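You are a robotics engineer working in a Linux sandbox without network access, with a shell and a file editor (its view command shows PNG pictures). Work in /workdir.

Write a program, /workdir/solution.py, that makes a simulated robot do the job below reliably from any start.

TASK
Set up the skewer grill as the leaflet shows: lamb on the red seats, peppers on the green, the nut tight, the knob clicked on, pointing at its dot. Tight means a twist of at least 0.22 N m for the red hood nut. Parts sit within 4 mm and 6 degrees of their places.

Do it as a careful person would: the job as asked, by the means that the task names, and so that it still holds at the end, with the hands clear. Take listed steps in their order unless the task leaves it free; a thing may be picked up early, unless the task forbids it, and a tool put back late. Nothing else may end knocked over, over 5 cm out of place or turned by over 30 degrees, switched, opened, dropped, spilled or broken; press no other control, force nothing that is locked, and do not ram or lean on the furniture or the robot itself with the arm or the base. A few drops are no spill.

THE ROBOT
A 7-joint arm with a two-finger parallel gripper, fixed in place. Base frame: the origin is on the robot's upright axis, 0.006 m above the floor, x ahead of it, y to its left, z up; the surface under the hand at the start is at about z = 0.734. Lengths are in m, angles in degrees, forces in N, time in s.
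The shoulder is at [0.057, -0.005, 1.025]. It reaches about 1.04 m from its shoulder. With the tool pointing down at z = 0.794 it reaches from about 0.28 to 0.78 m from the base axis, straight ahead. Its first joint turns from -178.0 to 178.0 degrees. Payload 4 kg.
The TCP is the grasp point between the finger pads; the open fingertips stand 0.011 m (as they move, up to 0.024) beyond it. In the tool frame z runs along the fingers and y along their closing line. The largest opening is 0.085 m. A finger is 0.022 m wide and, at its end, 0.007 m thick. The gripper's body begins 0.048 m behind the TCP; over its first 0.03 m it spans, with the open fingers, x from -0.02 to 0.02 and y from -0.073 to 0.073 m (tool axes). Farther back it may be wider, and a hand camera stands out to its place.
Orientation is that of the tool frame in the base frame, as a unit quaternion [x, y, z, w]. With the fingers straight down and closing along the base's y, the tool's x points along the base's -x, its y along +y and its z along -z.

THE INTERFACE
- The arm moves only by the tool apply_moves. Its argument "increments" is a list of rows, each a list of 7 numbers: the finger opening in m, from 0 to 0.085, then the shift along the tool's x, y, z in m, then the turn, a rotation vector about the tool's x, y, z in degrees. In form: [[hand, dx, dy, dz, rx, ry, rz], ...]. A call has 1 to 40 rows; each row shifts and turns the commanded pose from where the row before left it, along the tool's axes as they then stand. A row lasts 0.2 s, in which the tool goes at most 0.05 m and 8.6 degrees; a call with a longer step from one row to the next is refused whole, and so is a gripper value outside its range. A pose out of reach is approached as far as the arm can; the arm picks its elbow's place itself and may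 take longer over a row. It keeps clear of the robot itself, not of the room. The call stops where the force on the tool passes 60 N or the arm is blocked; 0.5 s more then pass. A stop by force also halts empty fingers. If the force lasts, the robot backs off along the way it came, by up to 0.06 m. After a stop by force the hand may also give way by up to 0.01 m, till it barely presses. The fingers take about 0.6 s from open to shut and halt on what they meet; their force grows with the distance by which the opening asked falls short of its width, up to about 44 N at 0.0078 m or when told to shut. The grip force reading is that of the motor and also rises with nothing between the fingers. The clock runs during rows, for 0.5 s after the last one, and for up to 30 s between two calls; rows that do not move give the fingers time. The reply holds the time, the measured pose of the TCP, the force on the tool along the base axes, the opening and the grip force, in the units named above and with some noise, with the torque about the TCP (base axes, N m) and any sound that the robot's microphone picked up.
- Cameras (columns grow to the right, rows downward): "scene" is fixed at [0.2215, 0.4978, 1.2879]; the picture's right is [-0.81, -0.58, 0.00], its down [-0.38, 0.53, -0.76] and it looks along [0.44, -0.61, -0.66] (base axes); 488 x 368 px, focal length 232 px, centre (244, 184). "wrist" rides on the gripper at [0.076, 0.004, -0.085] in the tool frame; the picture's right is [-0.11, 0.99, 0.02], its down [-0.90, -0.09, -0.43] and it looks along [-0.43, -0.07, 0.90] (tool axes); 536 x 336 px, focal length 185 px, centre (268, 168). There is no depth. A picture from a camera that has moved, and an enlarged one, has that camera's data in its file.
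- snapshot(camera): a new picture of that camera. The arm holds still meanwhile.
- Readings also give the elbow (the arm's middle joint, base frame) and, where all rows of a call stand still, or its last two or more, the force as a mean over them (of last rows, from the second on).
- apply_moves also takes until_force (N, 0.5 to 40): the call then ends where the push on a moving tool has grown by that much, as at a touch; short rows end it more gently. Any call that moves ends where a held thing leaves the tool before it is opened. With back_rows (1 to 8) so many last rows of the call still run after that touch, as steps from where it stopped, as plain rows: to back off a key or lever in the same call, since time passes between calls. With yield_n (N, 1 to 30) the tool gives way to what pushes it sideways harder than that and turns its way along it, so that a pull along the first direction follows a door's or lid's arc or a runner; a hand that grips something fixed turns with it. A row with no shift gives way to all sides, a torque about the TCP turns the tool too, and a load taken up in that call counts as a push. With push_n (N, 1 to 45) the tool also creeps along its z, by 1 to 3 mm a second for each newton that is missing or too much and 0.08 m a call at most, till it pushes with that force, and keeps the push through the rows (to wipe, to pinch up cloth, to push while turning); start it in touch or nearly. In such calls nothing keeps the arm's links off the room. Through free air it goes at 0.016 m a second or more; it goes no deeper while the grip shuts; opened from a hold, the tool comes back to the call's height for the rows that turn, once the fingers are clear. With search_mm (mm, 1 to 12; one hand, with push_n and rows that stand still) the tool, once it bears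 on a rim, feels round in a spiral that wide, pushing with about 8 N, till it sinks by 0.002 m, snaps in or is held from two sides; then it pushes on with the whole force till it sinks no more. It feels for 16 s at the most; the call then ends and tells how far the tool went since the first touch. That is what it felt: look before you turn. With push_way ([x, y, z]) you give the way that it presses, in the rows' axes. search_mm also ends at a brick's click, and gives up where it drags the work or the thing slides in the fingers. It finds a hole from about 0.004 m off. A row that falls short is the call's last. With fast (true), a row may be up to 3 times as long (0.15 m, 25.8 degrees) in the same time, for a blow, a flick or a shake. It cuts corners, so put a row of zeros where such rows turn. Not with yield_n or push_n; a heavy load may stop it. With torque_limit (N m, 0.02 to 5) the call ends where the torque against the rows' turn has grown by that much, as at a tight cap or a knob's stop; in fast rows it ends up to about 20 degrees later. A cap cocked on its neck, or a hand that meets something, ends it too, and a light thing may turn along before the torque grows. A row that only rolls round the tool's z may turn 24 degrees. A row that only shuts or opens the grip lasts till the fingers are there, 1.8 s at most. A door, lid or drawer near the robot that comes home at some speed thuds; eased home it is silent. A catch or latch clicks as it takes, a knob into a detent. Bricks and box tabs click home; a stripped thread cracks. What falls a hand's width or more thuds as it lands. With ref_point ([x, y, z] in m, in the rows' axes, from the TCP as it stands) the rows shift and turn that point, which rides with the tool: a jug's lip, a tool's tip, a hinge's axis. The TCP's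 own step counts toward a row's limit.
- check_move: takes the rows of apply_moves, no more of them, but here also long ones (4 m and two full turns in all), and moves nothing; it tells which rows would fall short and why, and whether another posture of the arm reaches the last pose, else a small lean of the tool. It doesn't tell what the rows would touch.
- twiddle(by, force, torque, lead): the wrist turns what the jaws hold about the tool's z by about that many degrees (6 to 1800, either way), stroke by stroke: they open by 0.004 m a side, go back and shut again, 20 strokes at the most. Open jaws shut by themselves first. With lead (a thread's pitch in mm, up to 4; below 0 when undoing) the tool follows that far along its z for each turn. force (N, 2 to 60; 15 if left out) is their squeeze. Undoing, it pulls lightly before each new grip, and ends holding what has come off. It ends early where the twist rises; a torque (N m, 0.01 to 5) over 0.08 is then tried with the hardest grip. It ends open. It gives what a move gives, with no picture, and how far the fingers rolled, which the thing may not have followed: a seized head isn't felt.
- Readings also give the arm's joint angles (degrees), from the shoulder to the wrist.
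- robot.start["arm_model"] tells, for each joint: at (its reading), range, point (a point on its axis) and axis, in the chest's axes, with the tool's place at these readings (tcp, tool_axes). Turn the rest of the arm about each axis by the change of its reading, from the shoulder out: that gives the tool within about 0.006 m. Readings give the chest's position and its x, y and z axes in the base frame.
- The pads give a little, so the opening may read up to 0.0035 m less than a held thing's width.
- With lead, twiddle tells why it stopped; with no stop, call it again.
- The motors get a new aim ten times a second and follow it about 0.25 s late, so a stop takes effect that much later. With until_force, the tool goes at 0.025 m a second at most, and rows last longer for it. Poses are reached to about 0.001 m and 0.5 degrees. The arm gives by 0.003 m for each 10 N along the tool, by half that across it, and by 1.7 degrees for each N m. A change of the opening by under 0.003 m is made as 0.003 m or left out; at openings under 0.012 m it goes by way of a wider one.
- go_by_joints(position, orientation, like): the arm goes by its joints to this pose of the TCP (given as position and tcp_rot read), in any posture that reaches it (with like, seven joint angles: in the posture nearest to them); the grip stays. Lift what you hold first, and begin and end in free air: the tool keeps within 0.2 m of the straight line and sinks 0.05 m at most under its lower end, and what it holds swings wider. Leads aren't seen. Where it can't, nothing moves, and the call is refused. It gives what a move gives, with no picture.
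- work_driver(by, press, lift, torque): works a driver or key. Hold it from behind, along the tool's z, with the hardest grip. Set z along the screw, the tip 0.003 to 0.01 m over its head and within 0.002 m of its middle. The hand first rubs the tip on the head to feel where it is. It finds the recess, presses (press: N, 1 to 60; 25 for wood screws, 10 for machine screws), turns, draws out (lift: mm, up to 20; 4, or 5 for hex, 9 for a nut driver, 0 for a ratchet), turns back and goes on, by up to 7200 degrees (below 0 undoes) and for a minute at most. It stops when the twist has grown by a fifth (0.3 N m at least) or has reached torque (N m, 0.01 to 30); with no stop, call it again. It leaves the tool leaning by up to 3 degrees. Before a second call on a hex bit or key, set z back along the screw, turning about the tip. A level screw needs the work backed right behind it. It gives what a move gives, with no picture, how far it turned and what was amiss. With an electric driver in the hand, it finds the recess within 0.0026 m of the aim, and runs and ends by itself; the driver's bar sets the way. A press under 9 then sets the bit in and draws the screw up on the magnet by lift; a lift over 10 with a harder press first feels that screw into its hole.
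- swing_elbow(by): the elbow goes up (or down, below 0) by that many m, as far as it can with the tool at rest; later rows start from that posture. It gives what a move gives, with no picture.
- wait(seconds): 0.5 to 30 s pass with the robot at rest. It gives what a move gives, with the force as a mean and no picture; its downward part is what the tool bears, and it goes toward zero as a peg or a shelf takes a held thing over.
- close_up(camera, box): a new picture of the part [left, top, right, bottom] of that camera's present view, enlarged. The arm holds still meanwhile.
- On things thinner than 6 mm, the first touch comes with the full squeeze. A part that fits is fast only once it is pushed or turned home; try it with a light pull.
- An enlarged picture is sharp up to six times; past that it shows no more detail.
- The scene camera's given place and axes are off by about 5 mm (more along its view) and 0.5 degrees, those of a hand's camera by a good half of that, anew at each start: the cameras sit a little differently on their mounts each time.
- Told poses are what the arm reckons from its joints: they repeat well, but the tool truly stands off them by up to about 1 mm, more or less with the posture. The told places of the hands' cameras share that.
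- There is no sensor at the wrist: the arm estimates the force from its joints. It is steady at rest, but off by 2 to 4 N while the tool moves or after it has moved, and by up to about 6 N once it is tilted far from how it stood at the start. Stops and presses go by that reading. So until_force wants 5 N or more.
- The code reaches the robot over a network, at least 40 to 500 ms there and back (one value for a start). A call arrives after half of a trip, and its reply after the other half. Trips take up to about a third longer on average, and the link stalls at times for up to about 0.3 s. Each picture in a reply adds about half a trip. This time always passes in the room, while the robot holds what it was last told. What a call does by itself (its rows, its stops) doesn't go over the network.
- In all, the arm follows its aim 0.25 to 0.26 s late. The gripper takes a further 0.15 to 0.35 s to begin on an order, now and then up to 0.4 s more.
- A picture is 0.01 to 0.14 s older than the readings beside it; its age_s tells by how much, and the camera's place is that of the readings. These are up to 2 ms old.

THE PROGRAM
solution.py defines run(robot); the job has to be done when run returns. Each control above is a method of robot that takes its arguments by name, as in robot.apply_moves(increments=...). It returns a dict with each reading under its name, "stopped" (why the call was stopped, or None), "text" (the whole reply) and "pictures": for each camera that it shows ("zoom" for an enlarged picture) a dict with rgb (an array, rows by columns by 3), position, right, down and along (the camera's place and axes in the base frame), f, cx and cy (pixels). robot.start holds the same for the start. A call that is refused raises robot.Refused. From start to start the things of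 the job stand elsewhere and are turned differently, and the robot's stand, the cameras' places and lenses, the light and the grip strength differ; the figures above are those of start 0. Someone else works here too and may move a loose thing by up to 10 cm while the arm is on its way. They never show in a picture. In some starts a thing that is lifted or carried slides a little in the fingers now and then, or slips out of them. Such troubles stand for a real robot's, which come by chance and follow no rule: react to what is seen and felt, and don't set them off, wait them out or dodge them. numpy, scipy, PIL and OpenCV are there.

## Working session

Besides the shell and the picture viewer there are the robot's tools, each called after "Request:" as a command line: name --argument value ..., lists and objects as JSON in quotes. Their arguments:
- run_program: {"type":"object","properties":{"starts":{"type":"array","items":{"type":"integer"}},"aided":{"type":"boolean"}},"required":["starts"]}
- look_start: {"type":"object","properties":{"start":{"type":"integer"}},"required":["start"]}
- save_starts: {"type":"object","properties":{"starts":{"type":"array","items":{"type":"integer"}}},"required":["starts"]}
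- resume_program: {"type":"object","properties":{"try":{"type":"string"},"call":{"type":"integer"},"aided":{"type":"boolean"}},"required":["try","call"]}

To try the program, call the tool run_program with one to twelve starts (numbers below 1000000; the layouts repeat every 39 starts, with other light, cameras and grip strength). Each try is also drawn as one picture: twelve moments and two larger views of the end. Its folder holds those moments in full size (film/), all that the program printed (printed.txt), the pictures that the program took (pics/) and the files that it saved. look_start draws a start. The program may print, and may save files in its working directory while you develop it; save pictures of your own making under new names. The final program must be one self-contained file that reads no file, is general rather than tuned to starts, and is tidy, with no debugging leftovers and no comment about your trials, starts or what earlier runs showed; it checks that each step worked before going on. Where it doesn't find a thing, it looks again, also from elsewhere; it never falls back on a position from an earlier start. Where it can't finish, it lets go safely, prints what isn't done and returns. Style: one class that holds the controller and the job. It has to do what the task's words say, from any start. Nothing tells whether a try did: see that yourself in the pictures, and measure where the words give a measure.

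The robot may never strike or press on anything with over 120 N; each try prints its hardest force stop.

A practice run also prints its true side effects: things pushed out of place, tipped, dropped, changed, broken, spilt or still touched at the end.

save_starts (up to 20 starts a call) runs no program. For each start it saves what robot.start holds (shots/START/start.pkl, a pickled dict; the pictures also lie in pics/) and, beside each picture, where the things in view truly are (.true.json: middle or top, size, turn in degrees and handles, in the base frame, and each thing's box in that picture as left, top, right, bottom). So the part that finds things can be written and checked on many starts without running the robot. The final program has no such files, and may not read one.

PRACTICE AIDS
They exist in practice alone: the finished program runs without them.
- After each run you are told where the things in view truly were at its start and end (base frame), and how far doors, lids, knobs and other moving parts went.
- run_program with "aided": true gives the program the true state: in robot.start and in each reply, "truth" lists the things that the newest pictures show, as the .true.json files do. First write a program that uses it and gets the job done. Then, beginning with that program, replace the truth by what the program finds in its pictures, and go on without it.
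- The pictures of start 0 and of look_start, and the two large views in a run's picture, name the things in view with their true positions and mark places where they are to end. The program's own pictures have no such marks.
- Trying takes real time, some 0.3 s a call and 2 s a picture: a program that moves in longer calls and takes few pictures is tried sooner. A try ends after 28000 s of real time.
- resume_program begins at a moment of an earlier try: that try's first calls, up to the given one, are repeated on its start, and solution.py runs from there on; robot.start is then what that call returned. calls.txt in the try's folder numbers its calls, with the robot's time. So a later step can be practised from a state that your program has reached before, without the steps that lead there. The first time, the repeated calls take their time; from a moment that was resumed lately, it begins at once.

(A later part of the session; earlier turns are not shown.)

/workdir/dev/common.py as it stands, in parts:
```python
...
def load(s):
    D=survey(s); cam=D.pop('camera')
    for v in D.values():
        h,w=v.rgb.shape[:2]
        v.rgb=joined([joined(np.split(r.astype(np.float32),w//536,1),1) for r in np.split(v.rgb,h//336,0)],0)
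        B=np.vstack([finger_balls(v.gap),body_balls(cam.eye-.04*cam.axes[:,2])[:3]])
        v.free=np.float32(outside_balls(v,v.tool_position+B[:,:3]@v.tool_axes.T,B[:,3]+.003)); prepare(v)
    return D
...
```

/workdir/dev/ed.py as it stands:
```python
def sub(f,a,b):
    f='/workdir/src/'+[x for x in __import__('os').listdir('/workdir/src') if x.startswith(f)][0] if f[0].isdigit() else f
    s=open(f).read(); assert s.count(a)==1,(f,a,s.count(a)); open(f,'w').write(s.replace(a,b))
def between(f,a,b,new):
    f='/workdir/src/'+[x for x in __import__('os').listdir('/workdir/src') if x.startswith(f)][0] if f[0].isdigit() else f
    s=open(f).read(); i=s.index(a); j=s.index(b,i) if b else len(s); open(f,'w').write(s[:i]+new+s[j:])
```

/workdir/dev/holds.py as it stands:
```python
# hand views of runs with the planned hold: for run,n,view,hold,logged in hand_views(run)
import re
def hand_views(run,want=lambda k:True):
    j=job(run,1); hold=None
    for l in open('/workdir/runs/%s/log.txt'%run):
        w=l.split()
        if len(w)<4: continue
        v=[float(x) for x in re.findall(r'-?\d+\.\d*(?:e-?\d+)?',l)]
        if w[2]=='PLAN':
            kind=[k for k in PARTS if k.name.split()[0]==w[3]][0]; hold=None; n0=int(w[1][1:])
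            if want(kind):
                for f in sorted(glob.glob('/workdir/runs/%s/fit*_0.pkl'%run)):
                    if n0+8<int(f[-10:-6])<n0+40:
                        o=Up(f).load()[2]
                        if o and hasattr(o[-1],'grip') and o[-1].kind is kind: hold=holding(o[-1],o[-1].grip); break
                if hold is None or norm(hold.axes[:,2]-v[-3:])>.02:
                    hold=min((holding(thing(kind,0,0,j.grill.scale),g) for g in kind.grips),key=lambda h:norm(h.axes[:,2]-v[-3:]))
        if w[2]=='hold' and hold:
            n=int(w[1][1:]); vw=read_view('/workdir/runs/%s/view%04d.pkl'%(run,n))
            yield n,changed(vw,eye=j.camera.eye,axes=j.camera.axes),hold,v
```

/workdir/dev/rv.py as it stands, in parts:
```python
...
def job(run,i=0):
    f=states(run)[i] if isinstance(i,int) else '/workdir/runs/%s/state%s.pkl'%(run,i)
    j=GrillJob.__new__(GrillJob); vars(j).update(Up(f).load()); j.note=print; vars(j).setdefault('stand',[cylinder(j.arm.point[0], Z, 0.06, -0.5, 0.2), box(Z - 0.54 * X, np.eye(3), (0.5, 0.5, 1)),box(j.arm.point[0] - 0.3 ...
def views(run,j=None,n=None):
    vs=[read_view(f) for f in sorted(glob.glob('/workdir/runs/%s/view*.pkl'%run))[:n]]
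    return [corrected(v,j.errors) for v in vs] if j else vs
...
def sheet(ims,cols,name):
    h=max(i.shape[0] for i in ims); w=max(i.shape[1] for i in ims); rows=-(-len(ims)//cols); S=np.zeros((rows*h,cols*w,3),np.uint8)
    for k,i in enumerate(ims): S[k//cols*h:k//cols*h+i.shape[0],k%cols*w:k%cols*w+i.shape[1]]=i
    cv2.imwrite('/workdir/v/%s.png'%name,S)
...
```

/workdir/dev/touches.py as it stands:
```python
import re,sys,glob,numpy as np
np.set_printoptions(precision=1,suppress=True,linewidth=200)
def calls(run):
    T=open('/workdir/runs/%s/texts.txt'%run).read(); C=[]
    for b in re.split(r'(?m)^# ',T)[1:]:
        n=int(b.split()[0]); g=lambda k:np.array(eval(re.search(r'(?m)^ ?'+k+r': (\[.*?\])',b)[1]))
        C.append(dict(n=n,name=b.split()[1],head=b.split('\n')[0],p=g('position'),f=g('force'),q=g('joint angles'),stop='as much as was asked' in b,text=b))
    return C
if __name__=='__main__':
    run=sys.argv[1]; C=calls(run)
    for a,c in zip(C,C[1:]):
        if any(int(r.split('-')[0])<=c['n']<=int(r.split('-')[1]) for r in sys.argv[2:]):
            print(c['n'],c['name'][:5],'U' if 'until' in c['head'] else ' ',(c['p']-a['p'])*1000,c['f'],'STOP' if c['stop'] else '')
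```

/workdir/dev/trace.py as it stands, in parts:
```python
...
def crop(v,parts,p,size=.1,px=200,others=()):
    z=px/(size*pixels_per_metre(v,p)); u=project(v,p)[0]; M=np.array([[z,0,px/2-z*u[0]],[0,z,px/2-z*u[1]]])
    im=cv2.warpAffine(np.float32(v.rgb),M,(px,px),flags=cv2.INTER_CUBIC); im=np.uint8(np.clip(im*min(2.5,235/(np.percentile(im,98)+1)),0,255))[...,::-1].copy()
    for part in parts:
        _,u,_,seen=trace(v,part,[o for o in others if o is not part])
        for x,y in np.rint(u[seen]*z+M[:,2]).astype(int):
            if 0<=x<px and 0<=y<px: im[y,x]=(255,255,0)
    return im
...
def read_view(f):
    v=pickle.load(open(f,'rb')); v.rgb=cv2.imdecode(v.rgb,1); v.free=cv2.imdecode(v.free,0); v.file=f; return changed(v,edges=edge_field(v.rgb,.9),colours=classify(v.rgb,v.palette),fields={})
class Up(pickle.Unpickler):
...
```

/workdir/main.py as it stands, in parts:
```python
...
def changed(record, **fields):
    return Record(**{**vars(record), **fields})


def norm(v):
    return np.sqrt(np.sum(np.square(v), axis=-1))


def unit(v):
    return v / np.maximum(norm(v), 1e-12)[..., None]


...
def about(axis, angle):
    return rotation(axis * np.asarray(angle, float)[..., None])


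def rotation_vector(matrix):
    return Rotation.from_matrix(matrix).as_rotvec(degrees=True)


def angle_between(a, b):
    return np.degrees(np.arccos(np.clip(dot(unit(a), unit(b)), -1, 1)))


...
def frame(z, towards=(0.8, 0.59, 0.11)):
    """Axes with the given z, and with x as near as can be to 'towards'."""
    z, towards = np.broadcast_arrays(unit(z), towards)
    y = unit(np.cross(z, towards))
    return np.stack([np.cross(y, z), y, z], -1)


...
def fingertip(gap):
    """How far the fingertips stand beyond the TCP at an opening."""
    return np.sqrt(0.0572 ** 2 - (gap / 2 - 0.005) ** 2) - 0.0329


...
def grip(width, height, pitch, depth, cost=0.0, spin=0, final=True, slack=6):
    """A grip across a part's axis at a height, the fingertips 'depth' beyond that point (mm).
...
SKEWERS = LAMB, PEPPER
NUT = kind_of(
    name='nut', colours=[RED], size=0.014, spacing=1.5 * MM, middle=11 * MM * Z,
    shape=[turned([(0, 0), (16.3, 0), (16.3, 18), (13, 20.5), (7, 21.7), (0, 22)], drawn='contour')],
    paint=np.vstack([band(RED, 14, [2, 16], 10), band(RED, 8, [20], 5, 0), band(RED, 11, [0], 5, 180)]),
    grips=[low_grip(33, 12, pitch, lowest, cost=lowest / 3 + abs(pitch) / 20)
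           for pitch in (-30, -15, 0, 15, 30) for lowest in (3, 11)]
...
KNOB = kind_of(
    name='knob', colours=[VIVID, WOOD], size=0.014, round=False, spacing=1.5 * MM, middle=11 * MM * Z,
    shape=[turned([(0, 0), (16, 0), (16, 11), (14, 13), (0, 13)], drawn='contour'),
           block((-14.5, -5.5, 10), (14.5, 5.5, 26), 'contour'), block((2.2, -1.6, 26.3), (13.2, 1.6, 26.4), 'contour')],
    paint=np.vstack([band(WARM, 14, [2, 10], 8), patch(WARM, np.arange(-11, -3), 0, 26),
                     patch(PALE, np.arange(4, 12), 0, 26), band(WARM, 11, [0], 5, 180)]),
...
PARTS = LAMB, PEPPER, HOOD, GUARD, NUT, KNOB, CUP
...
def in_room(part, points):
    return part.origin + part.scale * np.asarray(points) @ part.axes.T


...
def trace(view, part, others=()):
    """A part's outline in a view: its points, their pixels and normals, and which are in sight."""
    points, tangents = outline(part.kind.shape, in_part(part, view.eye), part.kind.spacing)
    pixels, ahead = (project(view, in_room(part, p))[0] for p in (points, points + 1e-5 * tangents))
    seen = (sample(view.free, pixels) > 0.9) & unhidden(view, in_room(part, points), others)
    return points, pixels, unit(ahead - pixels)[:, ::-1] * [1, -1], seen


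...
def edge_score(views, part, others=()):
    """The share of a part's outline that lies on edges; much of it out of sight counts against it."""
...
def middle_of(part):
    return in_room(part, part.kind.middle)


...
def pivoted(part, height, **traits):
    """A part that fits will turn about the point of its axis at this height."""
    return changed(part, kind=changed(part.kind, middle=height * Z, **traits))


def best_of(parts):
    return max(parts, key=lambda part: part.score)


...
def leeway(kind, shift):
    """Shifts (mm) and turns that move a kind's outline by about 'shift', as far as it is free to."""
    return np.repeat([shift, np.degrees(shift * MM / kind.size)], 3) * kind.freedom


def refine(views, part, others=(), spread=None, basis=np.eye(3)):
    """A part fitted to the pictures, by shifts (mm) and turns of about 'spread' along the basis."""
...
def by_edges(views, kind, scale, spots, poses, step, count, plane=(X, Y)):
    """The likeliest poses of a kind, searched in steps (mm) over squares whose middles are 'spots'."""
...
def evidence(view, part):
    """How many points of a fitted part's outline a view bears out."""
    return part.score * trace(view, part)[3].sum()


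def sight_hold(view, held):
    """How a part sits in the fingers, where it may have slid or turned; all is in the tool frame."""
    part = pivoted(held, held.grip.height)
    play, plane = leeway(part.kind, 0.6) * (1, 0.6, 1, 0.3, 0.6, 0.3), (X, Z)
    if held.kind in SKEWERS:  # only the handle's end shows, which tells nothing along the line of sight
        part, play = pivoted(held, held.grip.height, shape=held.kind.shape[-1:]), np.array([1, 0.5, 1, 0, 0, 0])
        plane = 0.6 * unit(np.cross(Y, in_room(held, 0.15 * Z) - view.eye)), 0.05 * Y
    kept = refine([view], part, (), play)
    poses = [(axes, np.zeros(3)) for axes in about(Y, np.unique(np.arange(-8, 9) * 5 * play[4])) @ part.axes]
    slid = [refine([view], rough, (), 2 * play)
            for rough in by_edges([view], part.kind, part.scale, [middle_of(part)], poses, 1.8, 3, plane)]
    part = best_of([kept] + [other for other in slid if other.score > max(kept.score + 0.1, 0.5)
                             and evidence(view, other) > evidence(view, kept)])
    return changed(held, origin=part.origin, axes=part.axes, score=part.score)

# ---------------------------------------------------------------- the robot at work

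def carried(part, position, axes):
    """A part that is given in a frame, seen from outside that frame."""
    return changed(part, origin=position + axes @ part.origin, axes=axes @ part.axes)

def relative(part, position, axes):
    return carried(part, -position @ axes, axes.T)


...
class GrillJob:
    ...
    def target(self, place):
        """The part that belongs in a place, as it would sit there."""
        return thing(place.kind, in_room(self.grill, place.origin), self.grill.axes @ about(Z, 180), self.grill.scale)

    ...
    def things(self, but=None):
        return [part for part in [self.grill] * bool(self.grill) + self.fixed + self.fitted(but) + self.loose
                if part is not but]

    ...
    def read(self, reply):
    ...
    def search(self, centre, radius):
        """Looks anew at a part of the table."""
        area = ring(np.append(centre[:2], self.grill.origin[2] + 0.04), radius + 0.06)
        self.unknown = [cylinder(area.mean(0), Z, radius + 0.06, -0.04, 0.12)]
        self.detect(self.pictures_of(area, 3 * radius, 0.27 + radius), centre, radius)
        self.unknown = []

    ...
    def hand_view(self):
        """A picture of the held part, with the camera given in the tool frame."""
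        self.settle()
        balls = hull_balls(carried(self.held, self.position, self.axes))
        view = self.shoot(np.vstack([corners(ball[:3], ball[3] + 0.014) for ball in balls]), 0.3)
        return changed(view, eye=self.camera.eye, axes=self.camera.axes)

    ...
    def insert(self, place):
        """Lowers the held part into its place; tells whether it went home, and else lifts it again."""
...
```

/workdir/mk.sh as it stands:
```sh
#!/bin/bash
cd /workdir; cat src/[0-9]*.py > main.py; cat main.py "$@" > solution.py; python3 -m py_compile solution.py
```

```bash
cd /workdir; python - <<'E'
s=open('dev/touches.py').read()
s=s.replace("c['f'],'STOP' if c['stop'] else '')","c['f'],re.search(r'finger_gap: (\\S+)',c['text'])[1],re.search(r'finger_force: (\\S+)',c['text'])[1],'STOP' if c['stop'] else '')")
open('dev/touches.py','w').write(s)
E
python dev/touches.py 022_start40 484-492; echo; python dev/touches.py 022_start63 586-595; echo; python dev/touches.py 022_start76 514-518 753-761; echo;  python dev/touches.py 022_start50 255-261 376-381; for a in "40 475 492" "63 578 595" "76 507 518" "76 746 761" "50 248 261" "50 369 381" "50 489 503" "50 611 625"; do set -- $a; ./lg -a $2 $3 022_start$1 | grep -E 'PLAN|hold|pregr|found' | cut -c1-130; done
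```

```text
484 apply   [ -0.4   0.3 -20.4] [-0.4 -2.2  2.7] 0.0481 0.1 
485 apply U [  0.2   1.2 -33.2] [ 0.  -0.7  2.9] 0.0481 0.1 
486 apply U [ -0.4   0.4 -12.2] [-0.6 -0.9  2. ] 0.0481 0.0 
487 apply   [ 0.1 -0.1  0.4] [-0.6 -0.9  2.3] 0.0331 0.0 
488 apply   [ 0.   0.1 -0.1] [-0.5 -0.9  2.2] 0.0299 0.1 
489 apply   [0. 0. 0.] [-0.5 -0.8  2.2] 0.0273 0.1 
490 apply   [ 0.  -0.1  0.1] [-0.6 -1.   2.3] 0.0249 7.2 
491 apply U [ 0.4  0.  56.2] [-2.6 -2.3  0.3] 0.0244 5.9 
492 go_by   [-36.8   6.4  43.9] [ 1.2 -0.7 -9.3] 0.0232 0.1 

586 apply   [ 11.3   3.  -16.3] [-0.8  0.6  0.4] 0.0248 0.0 
587 apply U [ 19.6   4.5 -25.9] [-0.5 -1.   0.5] 0.0248 0.1 
588 apply U [  6.4   2.7 -10.1] [-0.3  1.1  0.8] 0.0244 0.1 
589 apply   [ 0.  -0.4  0.1] [0.4 1.4 0.6] 0.0124 18.0 
590 apply U [-0.6 -0.4 56. ] [ 0.1  0.6 -2.2] 0.0124 18.6 
591 wait   [ 0.  -0.3 -0.5] [ 0.1  0.5 -2. ] 0.0124 18.3 
594 go_by   [67.7  6.9 25.9] [-0.5  0.8 -2.2] 0.0124 18.2 
595 go_by   [ 59.4 -37.3  78.4] [-1.2  1.8 -1.7] 0.0097 0.0 

514 apply   [ 11.1   4.5 -16.7] [ 1.1 -1.3  2.1] 0.0256 0.1 
515 apply U [ 16.7   7.3 -28. ] [-0.6 -1.7  0.4] 0.0256 0.0 
516 apply U [ 5.6  2.9 -9.4] [ 1.1 -1.3  0. ] 0.0256 0.0 
517 apply   [-0.1 -0.1  0.1] [ 1.1 -1.2 -0.1] 0.0132 12.3 
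518 apply U [ 0.3  0.2 26.5] [ 0.  -2.  -1.3] 0.0096 0.1 
753 apply   [  9.1   4.4 -17.1] [-0.3 -2.7  0.4] 0.0256 0.0 
754 apply U [ 15.6   6.2 -27.9] [ 0.5 -2.   1.7] 0.0256 0.0 
755 apply U [  5.5   2.9 -10.2] [ 0.5 -0.4  1.4] 0.0256 0.1 
756 apply   [-0.3  0.1  0. ] [ 0.4 -0.2  1.4] 0.0132 12.7 
757 apply U [ 1.1  0.4 55.2] [ 0.2 -1.4 -1.3] 0.0132 13.0 
758 wait   [-0.3  0.1 -0.5] [ 0.1 -1.4 -1.4] 0.0132 12.6 
761 go_by   [17.3  0.2 12.4] [ 0.3 -1.7  0.6] 0.01 0.1 

256 apply   [-12.9  -2.6 -15.2] [0.3 1.  2.6] 0.0615 0.0 
257 apply U [-22.7  -3.2 -23.4] [0.8 1.6 3.9] 0.0615 0.0 
258 apply U [-9.1 -1.2 -7.6] [0.5 1.1 3.5] 0.0615 0.0 
259 apply   [0. 0. 0.] [0.4 1.  3.5] 0.0 27.7 
260 apply   [0. 0. 0.] [0.6 1.3 3.5] 0.0619 0.0 
261 apply   [45.1  6.5 47. ] [-0.9  0.   2.1] 0.0619 0.1 
376 apply   [-12.5  -9.2 -11. ] [0.3 0.4 1. ] 0.0619 0.1 
377 apply U [-20.  -16.1 -20.3] [0.9 1.5 3.6] 0.0619 0.1 
378 apply U [-7.6 -5.4 -6.6] [0.6 1.9 2.2] 0.0619 0.1 
379 apply   [0.  0.1 0. ] [0.5 1.8 2.2] 0.0 29.4 
380 apply   [0. 0. 0.] [0.4 1.9 2.3] 0.0615 0.0 
381 apply   [40.3 31.1 38. ] [-0.8  0.6  2.8] 0.0615 0.0 
#475 PLAN lamb [0.726 0.007 0.756] 6.11 None [1. 0. -0.]
#483 pregrasp 0.57 0.55 [-0.003 -0.103 -0.07]
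#578 found pepper [0.439 0.367 0.757] 0.79 93
#578 PLAN pepper [0.496 0.41 0.761] -5.98 [0.055 0.032 0.044] [-0.857 0. -0.515]
#585 pregrasp 0.78 0.78 [-0.116 -0.18 0.121]
#593 hold 0.75 [-1.7 0.3 0.8] [-0. 0. 0.]
REFUSED 593 go_by_joints it found no way there; nothing moved [14. 25. 3. 107. -58. 43. -10.]
#507 found lamb [0.57 0.237 0.769] 0.69 93
#507 PLAN lamb [0.637 0.268 0.773] -9.2 [0. 0.064 0.044] [-0.857 0. -0.515]
#513 pregrasp 0.73 0.79 [0.2 -0.5 -1.4]
#746 found pepper [0.567 0.243 0.769] 0.71 90
#746 PLAN pepper [0.635 0.273 0.769] -8.09 [0.055 0.032 0.044] [-0.857 0. -0.515]
#752 pregrasp 0.72 0.78 [-0.137 -0.038 0.053]
#760 hold 0.74 [-1. -0.2 0.5] [-0. -0. 0.]
REFUSED 760 go_by_joints it found no way there; nothing moved [-34. 18. 0. 77. -58. 98. -79.]
REFUSED 760 go_by_joints it found no way there; nothing moved [-12. 25. -11. 102. -57. 42. -11.]
#248 PLAN guard [0.226 0.014 0.785] -10.65 [0. 0. 0.041] [-0.788 0. -0.616]
#255 pregrasp 0.41 0.47 [1. -1.2 0.6]
#370 found guard [0.288 0.024 0.778] 0.62 97
#370 PLAN guard [0.227 0.017 0.786] -8.53 [0. 0. 0.041] [-0.788 0. -0.616]
#375 pregrasp 0.34 0.32 [0.9 -0.589 0.637]
#490 found guard [0.273 0.138 0.779] 0.71 97
#490 PLAN guard [0.212 0.131 0.787] -10.52 [0. 0. 0.041] [-0.788 0. -0.616]
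#497 pregrasp 0.39 0.45 [0.8 0.8 -1.4]
#612 found guard [0.651 0.597 0.774] 0.64 89
#612 PLAN guard [0.662 0.536 0.774] -10.12 [0. 0. 0.041] [-0.788 0. -0.616]
#616 pregrasp 0.62 0.57 [0.221 0.115 -0.502]
#624 hold 0.78 [-0.244 0.45 -0.361] [-0.031 -0.127 0.04]
```

```bash
cd /workdir; cat > dev/slips.py <<'E'
exec(open('/workdir/dev/rv.py').read()); sys.path.insert(0,'/workdir/dev'); from touches import calls
import re
R=[]
for d in sorted(sum((glob.glob('/workdir/runs/%s_start*'%a) for a in sys.argv[1:]),[])):
    run=os.path.basename(d); C={c['n']:c for c in calls(run)}; j=job(run,1); L=open(d+'/log.txt').read().split('PLAN ')
    for b in L[1:]:
        if 'skewer' not in b.split('\n')[0]: continue
        m=re.search(r'#(\d+) pregrasp',b)
        if not m: continue
        n=int(m[1]); p=Up(d+'/fit%04d_0.pkl'%n).load()[-1]
        c=[C[k] for k in range(n+1,n+10) if k in C and float(re.search(r'finger_force: (\S+)',C[k]['text'])[1])>5]
        if not c: continue
        c=c[0]; g=lambda k:eval(re.search(k+r': (.*)',c['text'])[1]); j.held=None
        j.read({'joint angles':c['q'],'position':c['p'],'tcp_rot':g('tcp_rot'),'finger_gap':g('finger_gap')}); h=relative(p,j.position,j.axes)
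        pts=in_room(h,np.outer(np.linspace(.122,.147,51),Z)); tip=fingertip(j.gap); ins=(abs(pts[:,0])<.011)&(pts[:,2]<tip)
        R.append((round(angle_between(p.axes[:,2],Z))>45,round(np.degrees(np.arctan2(-h.axes[0,2],-h.axes[2,2]))),round(ins.sum()*.5),round((tip-pts[ins,2].min(initial=1))*1000,1),g('finger_force'),'SLIP %s#%d'%(run[9:],n) if 'slipped' in b else ''))
for lying in (False,True):
    for k,g in itertools.groupby(sorted(r for r in R if r[0]==lying),lambda r:round(r[1]/11.9)):
        print('lying' if lying else 'upright',' '.join('%d/%d/%.0f/%.0fN%s'%r[1:] for r in g))
E
python dev/slips.py 021 022
```

```text
upright 48/20/15/21N 48/20/16/19N 48/20/16/19N 48/20/17/12N 48/21/15/17N 48/21/15/13N 48/21/16/14N 48/21/16/18N 48/21/16/16N 48/21/16/15N 48/21/16/14N 48/21/16/15N 48/21/16/17N 48/21/16/14N 48/22/15/18N 48/22/16/16N 48/22/16/16N 48/22/16/19N 48/22/16/16N 48/22/16/14N 48/22/16/15N 48/22/16/16N 48/22/17/18N
lying -130/14/9/18N -130/15/10/14N -130/16/10/18N
lying -118/0/-976/26NSLIP 8#530
lying -110/22/8/18N -110/22/8/16N -110/22/8/18N
lying -90/0/-976/9N -90/0/-976/15N -90/0/-976/7NSLIP 40#483 -90/0/-976/29NSLIP 8#585
lying -62/0/-977/5N
lying 48/14/10/21N 48/16/10/14N 48/16/11/16N 48/18/11/16N 48/18/12/16N 48/20/16/18N 48/20/16/12N 48/20/16/16N 48/20/16/19N 48/20/16/12N 48/20/16/13N 48/21/15/16N 48/21/16/15N 48/21/16/17N 48/22/15/13N 48/22/16/17N
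lying 59/10/4/13N 59/14/7/14N 59/18/8/16N 59/18/9/14N 59/18/10/13N 59/19/9/15N 59/20/10/14N 59/20/10/16N 59/20/10/15N 59/20/10/17N 59/20/13/17N 59/20/14/13N 59/20/14/18NSLIP 63#585 59/20/14/19N 59/20/14/12NSLIP 76#513 59/20/14/14N 59/20/14/18N 59/20/14/19N 59/20/14/20N 59/20/14/13NSLIP 76#752 59/20/14/14N 59/21/13/18N 59/22/13/18N 59/22/13/17N 59/22/14/12N
lying 90/21/8/19N
lying 110/22/8/14N 110/22/8/14N 110/22/8/20N
lying 118/0/-976/13N
```

```bash
cd /workdir; cat > /tmp/a.py <<'E'
exec(open('/workdir/dev/rv.py').read()); exec(open('/workdir/dev/holds.py').read())
ims=[]
def add(im,t): cv2.putText(im,t,(4,16),0,.55,(0,255,255),1); ims.append(im)
fine=lambda p:changed(p,kind=changed(p.kind,spacing=p.kind.spacing/2))
for run,n,all_ in (('022_start50',255,1),('022_start59',358,0),('022_start67',408,0),('022_start63',483,0),('022_start76',1019,0),('022_start59',587,0)):
    vs,p0,others,a,k,p=Up('/workdir/runs/%s/fit%04d_0.pkl'%(run,n)).load()
    for v in (vs[:2]+vs[-1:] if all_ else vs[-1:]):
        add(crop(v,[fine(p)]+[o for o in others if o.kind in PARTS],middle_of(p),.24,370,others),'%s #%d %.2f'%(run[9:],n,edge_score([v],p,others)))
    print(run,n,[(round(edge_score([v],p,others),2),round(trace(v,p,others)[3].mean(),2)) for v in vs])
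for n,v,h,l in hand_views('022_start76',lambda k:k is NUT):
    if n<940: g=sight_hold(v,h); add(crop(v,[fine(g)],middle_of(h),.07,370),'76 #%d %.2f'%(n,g.score)); add(crop(v,[fine(h)],middle_of(h),.07,370),'planned')
sheet(ims,4,'a')
E
python /tmp/a.py
```

```text
022_start50 255 [(0.31, 0.64), (0.47, 1.0)]
022_start59 358 [(0.61, 1.0), (0.34, 1.0), (0.53, 1.0), (0.34, 1.0), (0.02, 1.0)]
022_start67 408 [(0.64, 1.0), (0.6, 1.0), (0.58, 1.0), (0.6, 1.0), (0.1, 1.0)]
022_start63 483 [(0.6, 1.0), (0.41, 1.0), (0.3, 1.0), (0.37, 0.93), (0.25, 0.95)]
022_start76 1019 [(0.72, 1.0), (0.71, 1.0), (0.74, 1.0), (0.75, 1.0), (0.01, 1.0)]
022_start59 587 [(0.69, 0.79), (0.65, 0.59), (0.59, 0.65), (0.68, 1.0), (0.45, 0.82)]
```

View /workdir/v/a.png

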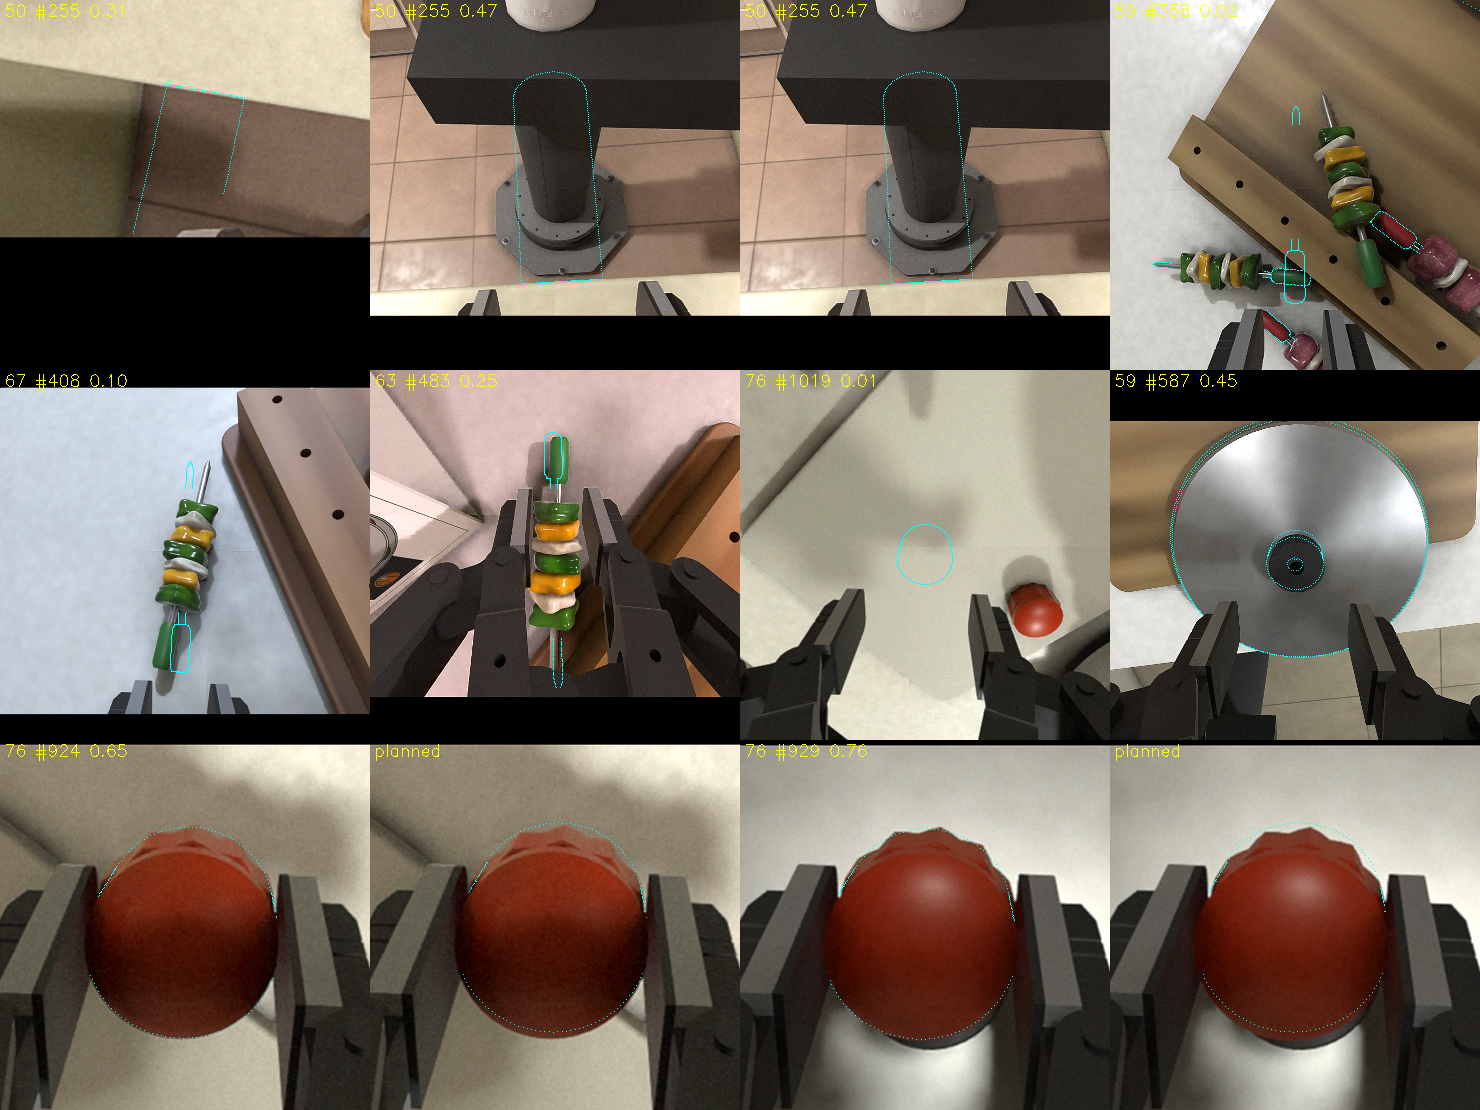

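```bash
cd /workdir; ./lg -a 784 822 022_start63 | cut -c1-170; cat > /tmp/a.py <<'E'
exec(open('/workdir/dev/rv.py').read()); exec(open('/workdir/dev/holds.py').read())
ims=[]
def add(im,t): cv2.putText(im,t,(4,16),0,.55,(0,255,255),1); ims.append(im)
fine=lambda p:changed(p,kind=changed(p.kind,spacing=p.kind.spacing/2))
run='022_start63'; j=job(run,-1)
for f in sorted(glob.glob('/workdir/runs/%s/fit*_0.pkl'%run)):
    n=int(f[-10:-6])
    if n>785:
        vs,p0,others,a,k,p=Up(f).load(); add(crop(vs[-1],[fine(p)],middle_of(p if p.kind.name=='knob' else j.target(j.places[-1])),.1,370,others),'#%d'%n)
for n,v,h,l in hand_views(run,lambda k:k is KNOB):
    g=sight_hold(v,h); add(crop(v,[fine(g)],middle_of(h),.07,370),'#%d %.2f'%(n,g.score))
for f in sorted(glob.glob('/workdir/runs/%s/view*.pkl'%run))[-3:]:
    t=j.target(j.places[-1]); add(crop(read_view(f),[fine(t)],middle_of(t),.1,370),'end')
sheet(ims,4,'a')
E
python /tmp/a.py
```

```text
== 022_start63 1644/1370 refused 0
#784 sits nut 0.77 [0.45 -0.425 0.745] 1.01
#784 PLAN knob [0.697 0.283 0.741] -2.87 [0.127 0. 0.03] [-0.407 0. -0.914]
#791 pregrasp 0.73 0.75 [-0.037 0.134 0.001]
#798 hold 0.84 [-0.391 -0.099 0.441] [0.3 1.1 -0.2]
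#804 hold 0.71 [0.88 -0.211 0.179] [-0.1 2.1 0.6]
#806 grill 0.32 509 [0.036 -0.217 0.]
call 809 apply_moves {'stopped': 'touch'} F [-0.1, 0.9, -1.0]
#809 height 8.81
call 810 apply_moves {'stopped': 'stopped in row 6: it sank and bears again, or is held from two sides; the commanded pose is now the measured one', 'the tool went since 
call 811 apply_moves {'stopped': 'touch'} F [0.3, 0.9, 0.7]
#811 searched 1.6
call 814 apply_moves {'heard': 'snap'} F [-1.9, 0.1, 31.1]
#818 sits knob 0.76 [-0.681 0.555 -0.187] 2.04
#822 END [] cpu 150 mem 723
```

View /workdir/v/a.png

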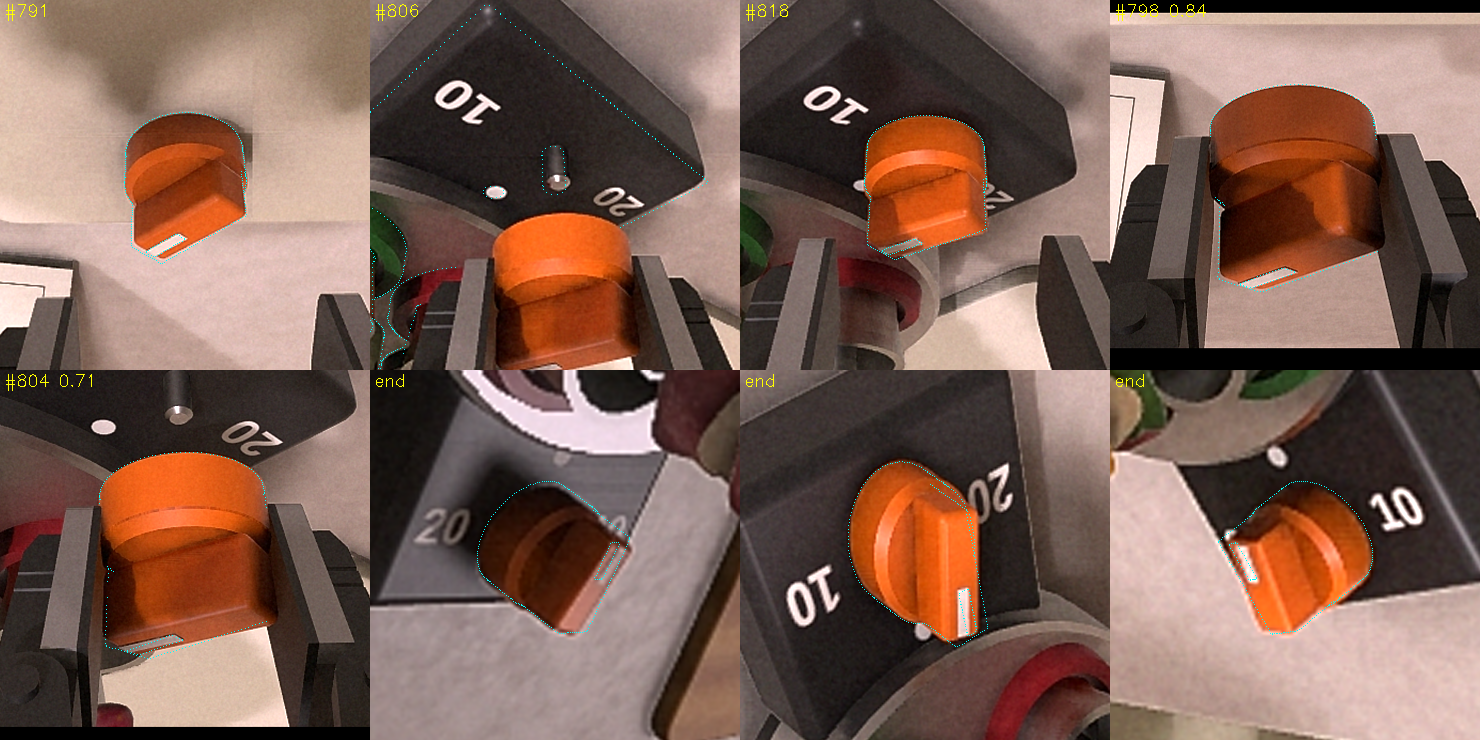

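```bash
cd /workdir; python - <<'E'
exec(open('dev/ed.py').read())
between('45',"def sight_hold(view, held):",None,'''def sight_hold(view, held):
    """How a part sits in the fingers, where it may have slid or turned; all is in the tool frame."""
    def merit(other):
        return other.score - 0.04 * (other is not kept) - norm(rotation_vector(other.axes @ kept.axes.T)) / 120

    part = pivoted(held, held.grip.height)
    play, plane = leeway(part.kind, 0.6) * (1, 0.6, 1, 0.3, 0.6, 0.3), (X, Z)
    pitches, spins = np.arange(-30, 31, 5), [0]
    if held.kind in SKEWERS:  # only the handle is fitted here, which tells little along the line of sight
        part, play, pitches = pivoted(held, held.grip.height, shape=held.kind.shape[-1:]), np.array([1, 0.5, 1, 0, 0, 0]), [0]
        plane = 0.6 * unit(np.cross(Y, in_room(held, 0.15 * Z) - view.eye)), 0.05 * Y
    elif not held.kind.round:
        play, spins = leeway(part.kind, 0.6), np.arange(-28, 29, 7)
    kept = refine([view], part, (), play)
    poses = [(about(Y, pitch) @ part.axes @ about(Z, spin), np.zeros(3)) for pitch in pitches for spin in spins]
    slid = [refine([view], rough, (), 2 * play)
            for rough in by_edges([view], part.kind, part.scale, [middle_of(part)], poses, 1.8, 3, plane)]
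    part = max([kept] + [other for other in slid if evidence(view, other) > evidence(view, kept)], key=merit)
    return changed(held, origin=part.origin, axes=part.axes, score=part.score)
''')
sub('70',"ball[3] + 0.014","ball[3] + 0.02")
E
./mk.sh; cat > /tmp/a.py <<'E'
exec(open('/workdir/dev/rv.py').read()); exec(open('/workdir/dev/holds.py').read())
for run in sys.argv[1:]:
  last=None
  for n,v,h,l in hand_views(run,lambda k:k not in SKEWERS):
    g=sight_hold(v,g if h is last else h); last=h; d=(middle_of(g)-middle_of(h))*1000; r=rotation_vector(h.axes.T@g.axes)
    print(run[9:],n,h.kind.name,'%.2f'%g.score,d.round(1),r.round(1)) if norm(d)>2.5 or norm(r)>2.5 or h.kind is KNOB else 0
E
python /tmp/a.py 022_start{63,76,59} > /tmp/o1 & python /tmp/a.py 022_start{40,50,67}; wait; cat /tmp/o1
```

```text
40 740 knob 0.80 [-0.5 -0.6 -0.3] [0.3 3.  1.3]
40 745 knob 0.82 [ 0.  -0.5 -0.7] [0.5 5.3 1.2]
50 1102 knob 0.80 [-0.4  0.5  0.5] [ 1.  -1.  -1.1]
50 1108 knob 0.69 [-0.1  0.3  1.3] [ 4.7 -1.8 -0.8]
67 780 knob 0.85 [-0.8  0.3  0.4] [ 3.   0.  -0.4]
67 787 knob 0.81 [-1.5  0.5  1. ] [ 1.4 -0.4 -0.6]
63 798 knob 0.84 [ 0.  -0.   0.9] [-1.3  1.1  1.3]
63 804 knob 0.74 [ 0.7 -0.3  0.9] [-1.9  4.4  0.5]
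76 1086 nut 0.66 [-0.9 -0.3 -0.2] [-0.1 -2.5  0. ]
76 1119 knob 0.68 [-0.2 -0.  -0. ] [-0.1 -0.8 -1.8]
76 1163 knob 0.79 [-1.3 -0.1  0.4] [ 1.2  1.1 -2.4]
76 1167 knob 0.76 [-1.7 -0.2  0.9] [ 0.8  0.7 -2.8]
59 728 knob 0.82 [ 0.2 -0.3  1.4] [-2.7  0.9  1. ]
59 731 knob 0.71 [ 0.1 -0.4  1.8] [-3.7  2.2  2.9]
```

```bash
cd /workdir; cat > /tmp/a.py <<'E'
exec(open('/workdir/dev/rv.py').read()); sys.path.insert(0,'/workdir/dev'); from touches import calls; import re
for run in ['022_start%d'%s for s in (63,59,67,76,40,50)]+['021_start%d'%s for s in (8,9,17,35)]:
    j=job(run,-1); f=sorted(glob.glob('/workdir/runs/%s/fit*_0.pkl'%run))[-1]; vs,p0,others,a,k,p=Up(f).load(); n=int(f[-10:-6])
    t=j.target(j.places[-1]); V=[read_view(f) for f in sorted(glob.glob('/workdir/runs/%s/view*.pkl'%run))[-3:]]
    q=best_of(refine(V,changed(t,axes=t.axes@about(Z,a)),j.things(j.places[-1]),(1,1,1,1,1,4)) for a in (-14,0,14))
    q1=best_of(refine(vs,changed(t,axes=t.axes@about(Z,a)),j.things(j.places[-1]),(1,1,1,1,1,4)) for a in (-14,0,14))
    print(run,'confirm %.2f'%p.score,rotation_vector(p.axes@t.axes.T).round(1),'%.2f'%q1.score,rotation_vector(q1.axes@t.axes.T).round(1),'end %.2f'%q.score,rotation_vector(q.axes@t.axes.T).round(1),((q.origin-t.origin)*1000).round(1))
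    if run.endswith(('63','67')):
        R0=None
        for c in calls(run):
            if n-11<=c['n']<=n+6:
                g=lambda k:eval(re.search(k+r': (.*)',c['text'])[1]); R=Rotation.from_quat(g('tcp_rot')).as_matrix(); R0=R if R0 is None else R0
                print('  ',c['n'],c['name'][:5],c['head'][-60:] if 0 else '',((c['p']-t.origin)*1000).round(1),rotation_vector(R@R0.T).round(1),c['f'],g('torque'),g('finger_gap'))
E
python /tmp/a.py
```

```text
022_start63 confirm 0.76 [-0.7  1.9 -5.1] 0.78 [ -0.6   0.5 -11. ] end 0.71 [ -0.1  -0.7 -14.5] [-0.6  0.1  0.4]
   807 apply  [-3.2 -5.8 47.6] [0. 0. 0.] [ 0.   1.8 -1. ] [-0.03, -0.01, -0.12] 0.0324
   808 wait  [-3.4 -5.9 47.4] [0. 0. 0.] [-0.2  1.7 -0.9] [-0.03, -0.04, -0.12] 0.0324
   809 apply  [-3.4 -5.2 37.5] [ 0.   0.  -0.1] [-0.1  0.9 -1. ] [0.1, 0.12, 0.02] 0.0324
   810 apply  [-3.8 -4.6 30.3] [-0.9 -0.8 -0.6] [0.3 0.8 1.1] [0.03, 0.2, 0.03] 0.0324
   811 apply  [-3.9 -4.3 30.3] [-0.9 -0.8 -0.6] [0.3 0.9 0.7] [0.05, 0.15, 0.01] 0.0324
   812 apply  [-3.7 -4.1 29.9] [-0.7 -0.8 -0.4] [ 0.2  0.1 12.4] [-0.04, 0.13, 0.01] 0.0324
   813 apply  [-3.7 -4.2 29.5] [-0.4 -1.1 -0.3] [-0.5 -0.2 20. ] [0.01, 0.07, -0.01] 0.0324
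   814 apply  [-3.5 -4.5 28.2] [-0.3 -1.3 -0.2] [-1.9  0.1 31.1] [-0.02, 0.1, -0.01] 0.0324
   815 apply  [-3.5 -4.5 28.1] [-0.2 -0.9 -0.3] [-0.5  1.8 -0.5] [-0.2, 0.03, -0.09] 0.0421
   816 apply  [-19.5 -24.5  66.4] [-0.5 -0.6 -0.3] [ 0.6  0.9 -2.6] [0.12, 0.15, -0.05] 0.0421
   817 wait  [-19.7 -24.2  65.8] [-0.3 -0.6 -0.2] [ 1.1  0.9 -2.7] [0.14, 0.21, -0.04] 0.0421
   819 go_by  [-18.9 -24.8 124.6] [ 0.3 -3.8 -0.9] [ 1.3  1.  -1.5] [-0.01, 0.24, 0.03] 0.0421
   820 go_by  [-19.5 -25.2 194.9] [ 1.  -3.6 -0.3] [-0.5  1.6 -3. ] [0.08, -0.08, -0.02] 0.0421
   821 go_by  [ 45.5 -16.2 419.2] [  5.4  20.7 -76.1] [-1.1  0.4 -1.8] [-0.04, -0.09, 0.0] 0.0421
   822 wait  [ 45.5 -16.3 419. ] [  5.4  20.7 -76.1] [-1.1  0.4 -1.9] [-0.04, -0.09, 0.01] 0.0421
   823 go_by  [ 51.6 246.1 257.9] [-55.   50.3 161.2] [-0.4 -2.7 -0.8] [0.18, 0.16, 0.18] 0.0421
   824 wait  [ 51.6 246.1 257.8] [-55.   50.2 161.2] [-0.5 -2.6 -0.9] [0.16, 0.15, 0.18] 0.0421
022_start59 confirm 0.76 [ 0.7 -0.4  1.9] 0.76 [ 0.3 -0.1  2. ] end 0.57 [ 0.4 -0.1  0.7] [-0.2  0.8  1.1]
022_start67 confirm 0.76 [ 0.3 -0.2  0.4] 0.76 [-0.1 -0.1  0.1] end 0.69 [-0.4 -0.2 -0.2] [-0.6  0.2  1.2]
   789 apply  [-3.1  5.9 44.2] [0. 0. 0.] [-0.5  1.2  1.2] [0.08, 0.04, 0.11] 0.0299
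   790 wait  [-2.9  6.  44.5] [ 0.  -0.2  0. ] [-0.4  1.3  1.1] [0.08, 0.05, 0.12] 0.0299
   791 apply  [-2.9  6.  38.2] [0. 0. 0.] [ 1.2 -0.5  1.5] [0.33, 0.27, -0.05] 0.0299
   792 apply  [-4.4  3.8 29.4] [-0.1 -0.5 -0.2] [1.5 1.6 3.7] [0.09, 0.39, 0.07] 0.0299
   793 apply  [-4.2  3.8 29.4] [-0.  -0.7 -0.2] [0.  0.1 3.6] [0.3, 0.1, 0.02] 0.0299
   794 apply  [-3.9  4.1 29.1] [-0.1 -0.8 -0.2] [-1.5 -0.4 14. ] [0.26, 0.17, 0.03] 0.0299
   795 apply  [-4.4  4.2 28.2] [-0.2 -0.7 -0.4] [-2.3  0.  21.3] [0.09, 0.48, -0.19] 0.0299
   796 apply  [-4.4  4.2 28.1] [-0.1 -0.6 -0.5] [ 0.8 -0.5  1.7] [0.24, 0.24, 0.11] 0.0393
   797 apply  [-17.1  22.6  69.9] [-0.2 -0.6 -0.5] [0.2 0.8 0.6] [0.04, 0.04, -0.01] 0.0393
   798 wait  [-17.   22.6  70. ] [-0.2 -0.6 -0.5] [0.2 0.9 0.9] [0.04, 0.04, -0.02] 0.0393
   800 go_by  [-56.   77.5 214. ] [-0.1 -1.2 -0.5] [-0.7  0.  -0.6] [0.23, -0.08, -0.15] 0.0393
   801 go_by  [ 18.2 -46.3 417.1] [22.3  1.3 21.6] [-1.   0.5  0.9] [0.07, -0.3, -0.22] 0.0393
   802 wait  [ 18.1 -46.  417. ] [22.3  1.3 21.6] [-0.9  0.5  0.9] [0.07, -0.3, -0.22] 0.0393
   803 go_by  [ 31.1 248.4 233.3] [ -4.  -62.9 -76.6] [ 0.5 -0.7  1.6] [0.54, 0.12, 0.04] 0.0393
   804 wait  [ 31.1 248.4 233.5] [ -4.  -62.9 -76.6] [ 0.5 -0.7  1.6] [0.54, 0.12, 0.04] 0.0393
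022_start76 confirm 0.72 [ 1.4  1.7 -2.5] 0.73 [ 0.3  0.9 -1.5] end 0.68 [-0.3  0.3 -0.3] [-0.5 -0.1  1.3]
022_start40 confirm 0.69 [ 0.4 -0.4  1. ] 0.74 [ 0.4 -0.9  2.7] end 0.66 [-0.2 -0.7 -0.4] [ 0.  -0.4  0.5]
022_start50 confirm 0.54 [ 2.2 -2.2  3.1] 0.59 [ 1.6 -1.7  1.9] end 0.70 [ 0.7 -0.2  0.5] [-0.6  0.1  0.8]
021_start8 confirm 0.56 [ 1.4  0.5 -0.2] 0.56 [ 0.5  0.2 -0.5] end 0.64 [-0.1  0.  -0. ] [-0.5  0.3  1.2]
021_start9 confirm 0.67 [-0.9 -0.7 -3.8] 0.68 [ 0.6 -0.3 -2.9] end 0.65 [ 0.4 -0.4 -1.8] [-0.4 -0.5  1. ]
021_start17 confirm 0.54 [0.8 0.1 2.9] 0.55 [ -0.1   1.  -12.9] end 0.56 [ 0.1 -0.2 -3. ] [-0.6 -0.1  1.4]
021_start35 confirm 0.67 [ 0.7  0.9 -3.5] 0.67 [ 0.   0.6 -3.2] end 0.66 [-0.7 -0.3 -0.4] [-0.2 -0.1  1.1]
```

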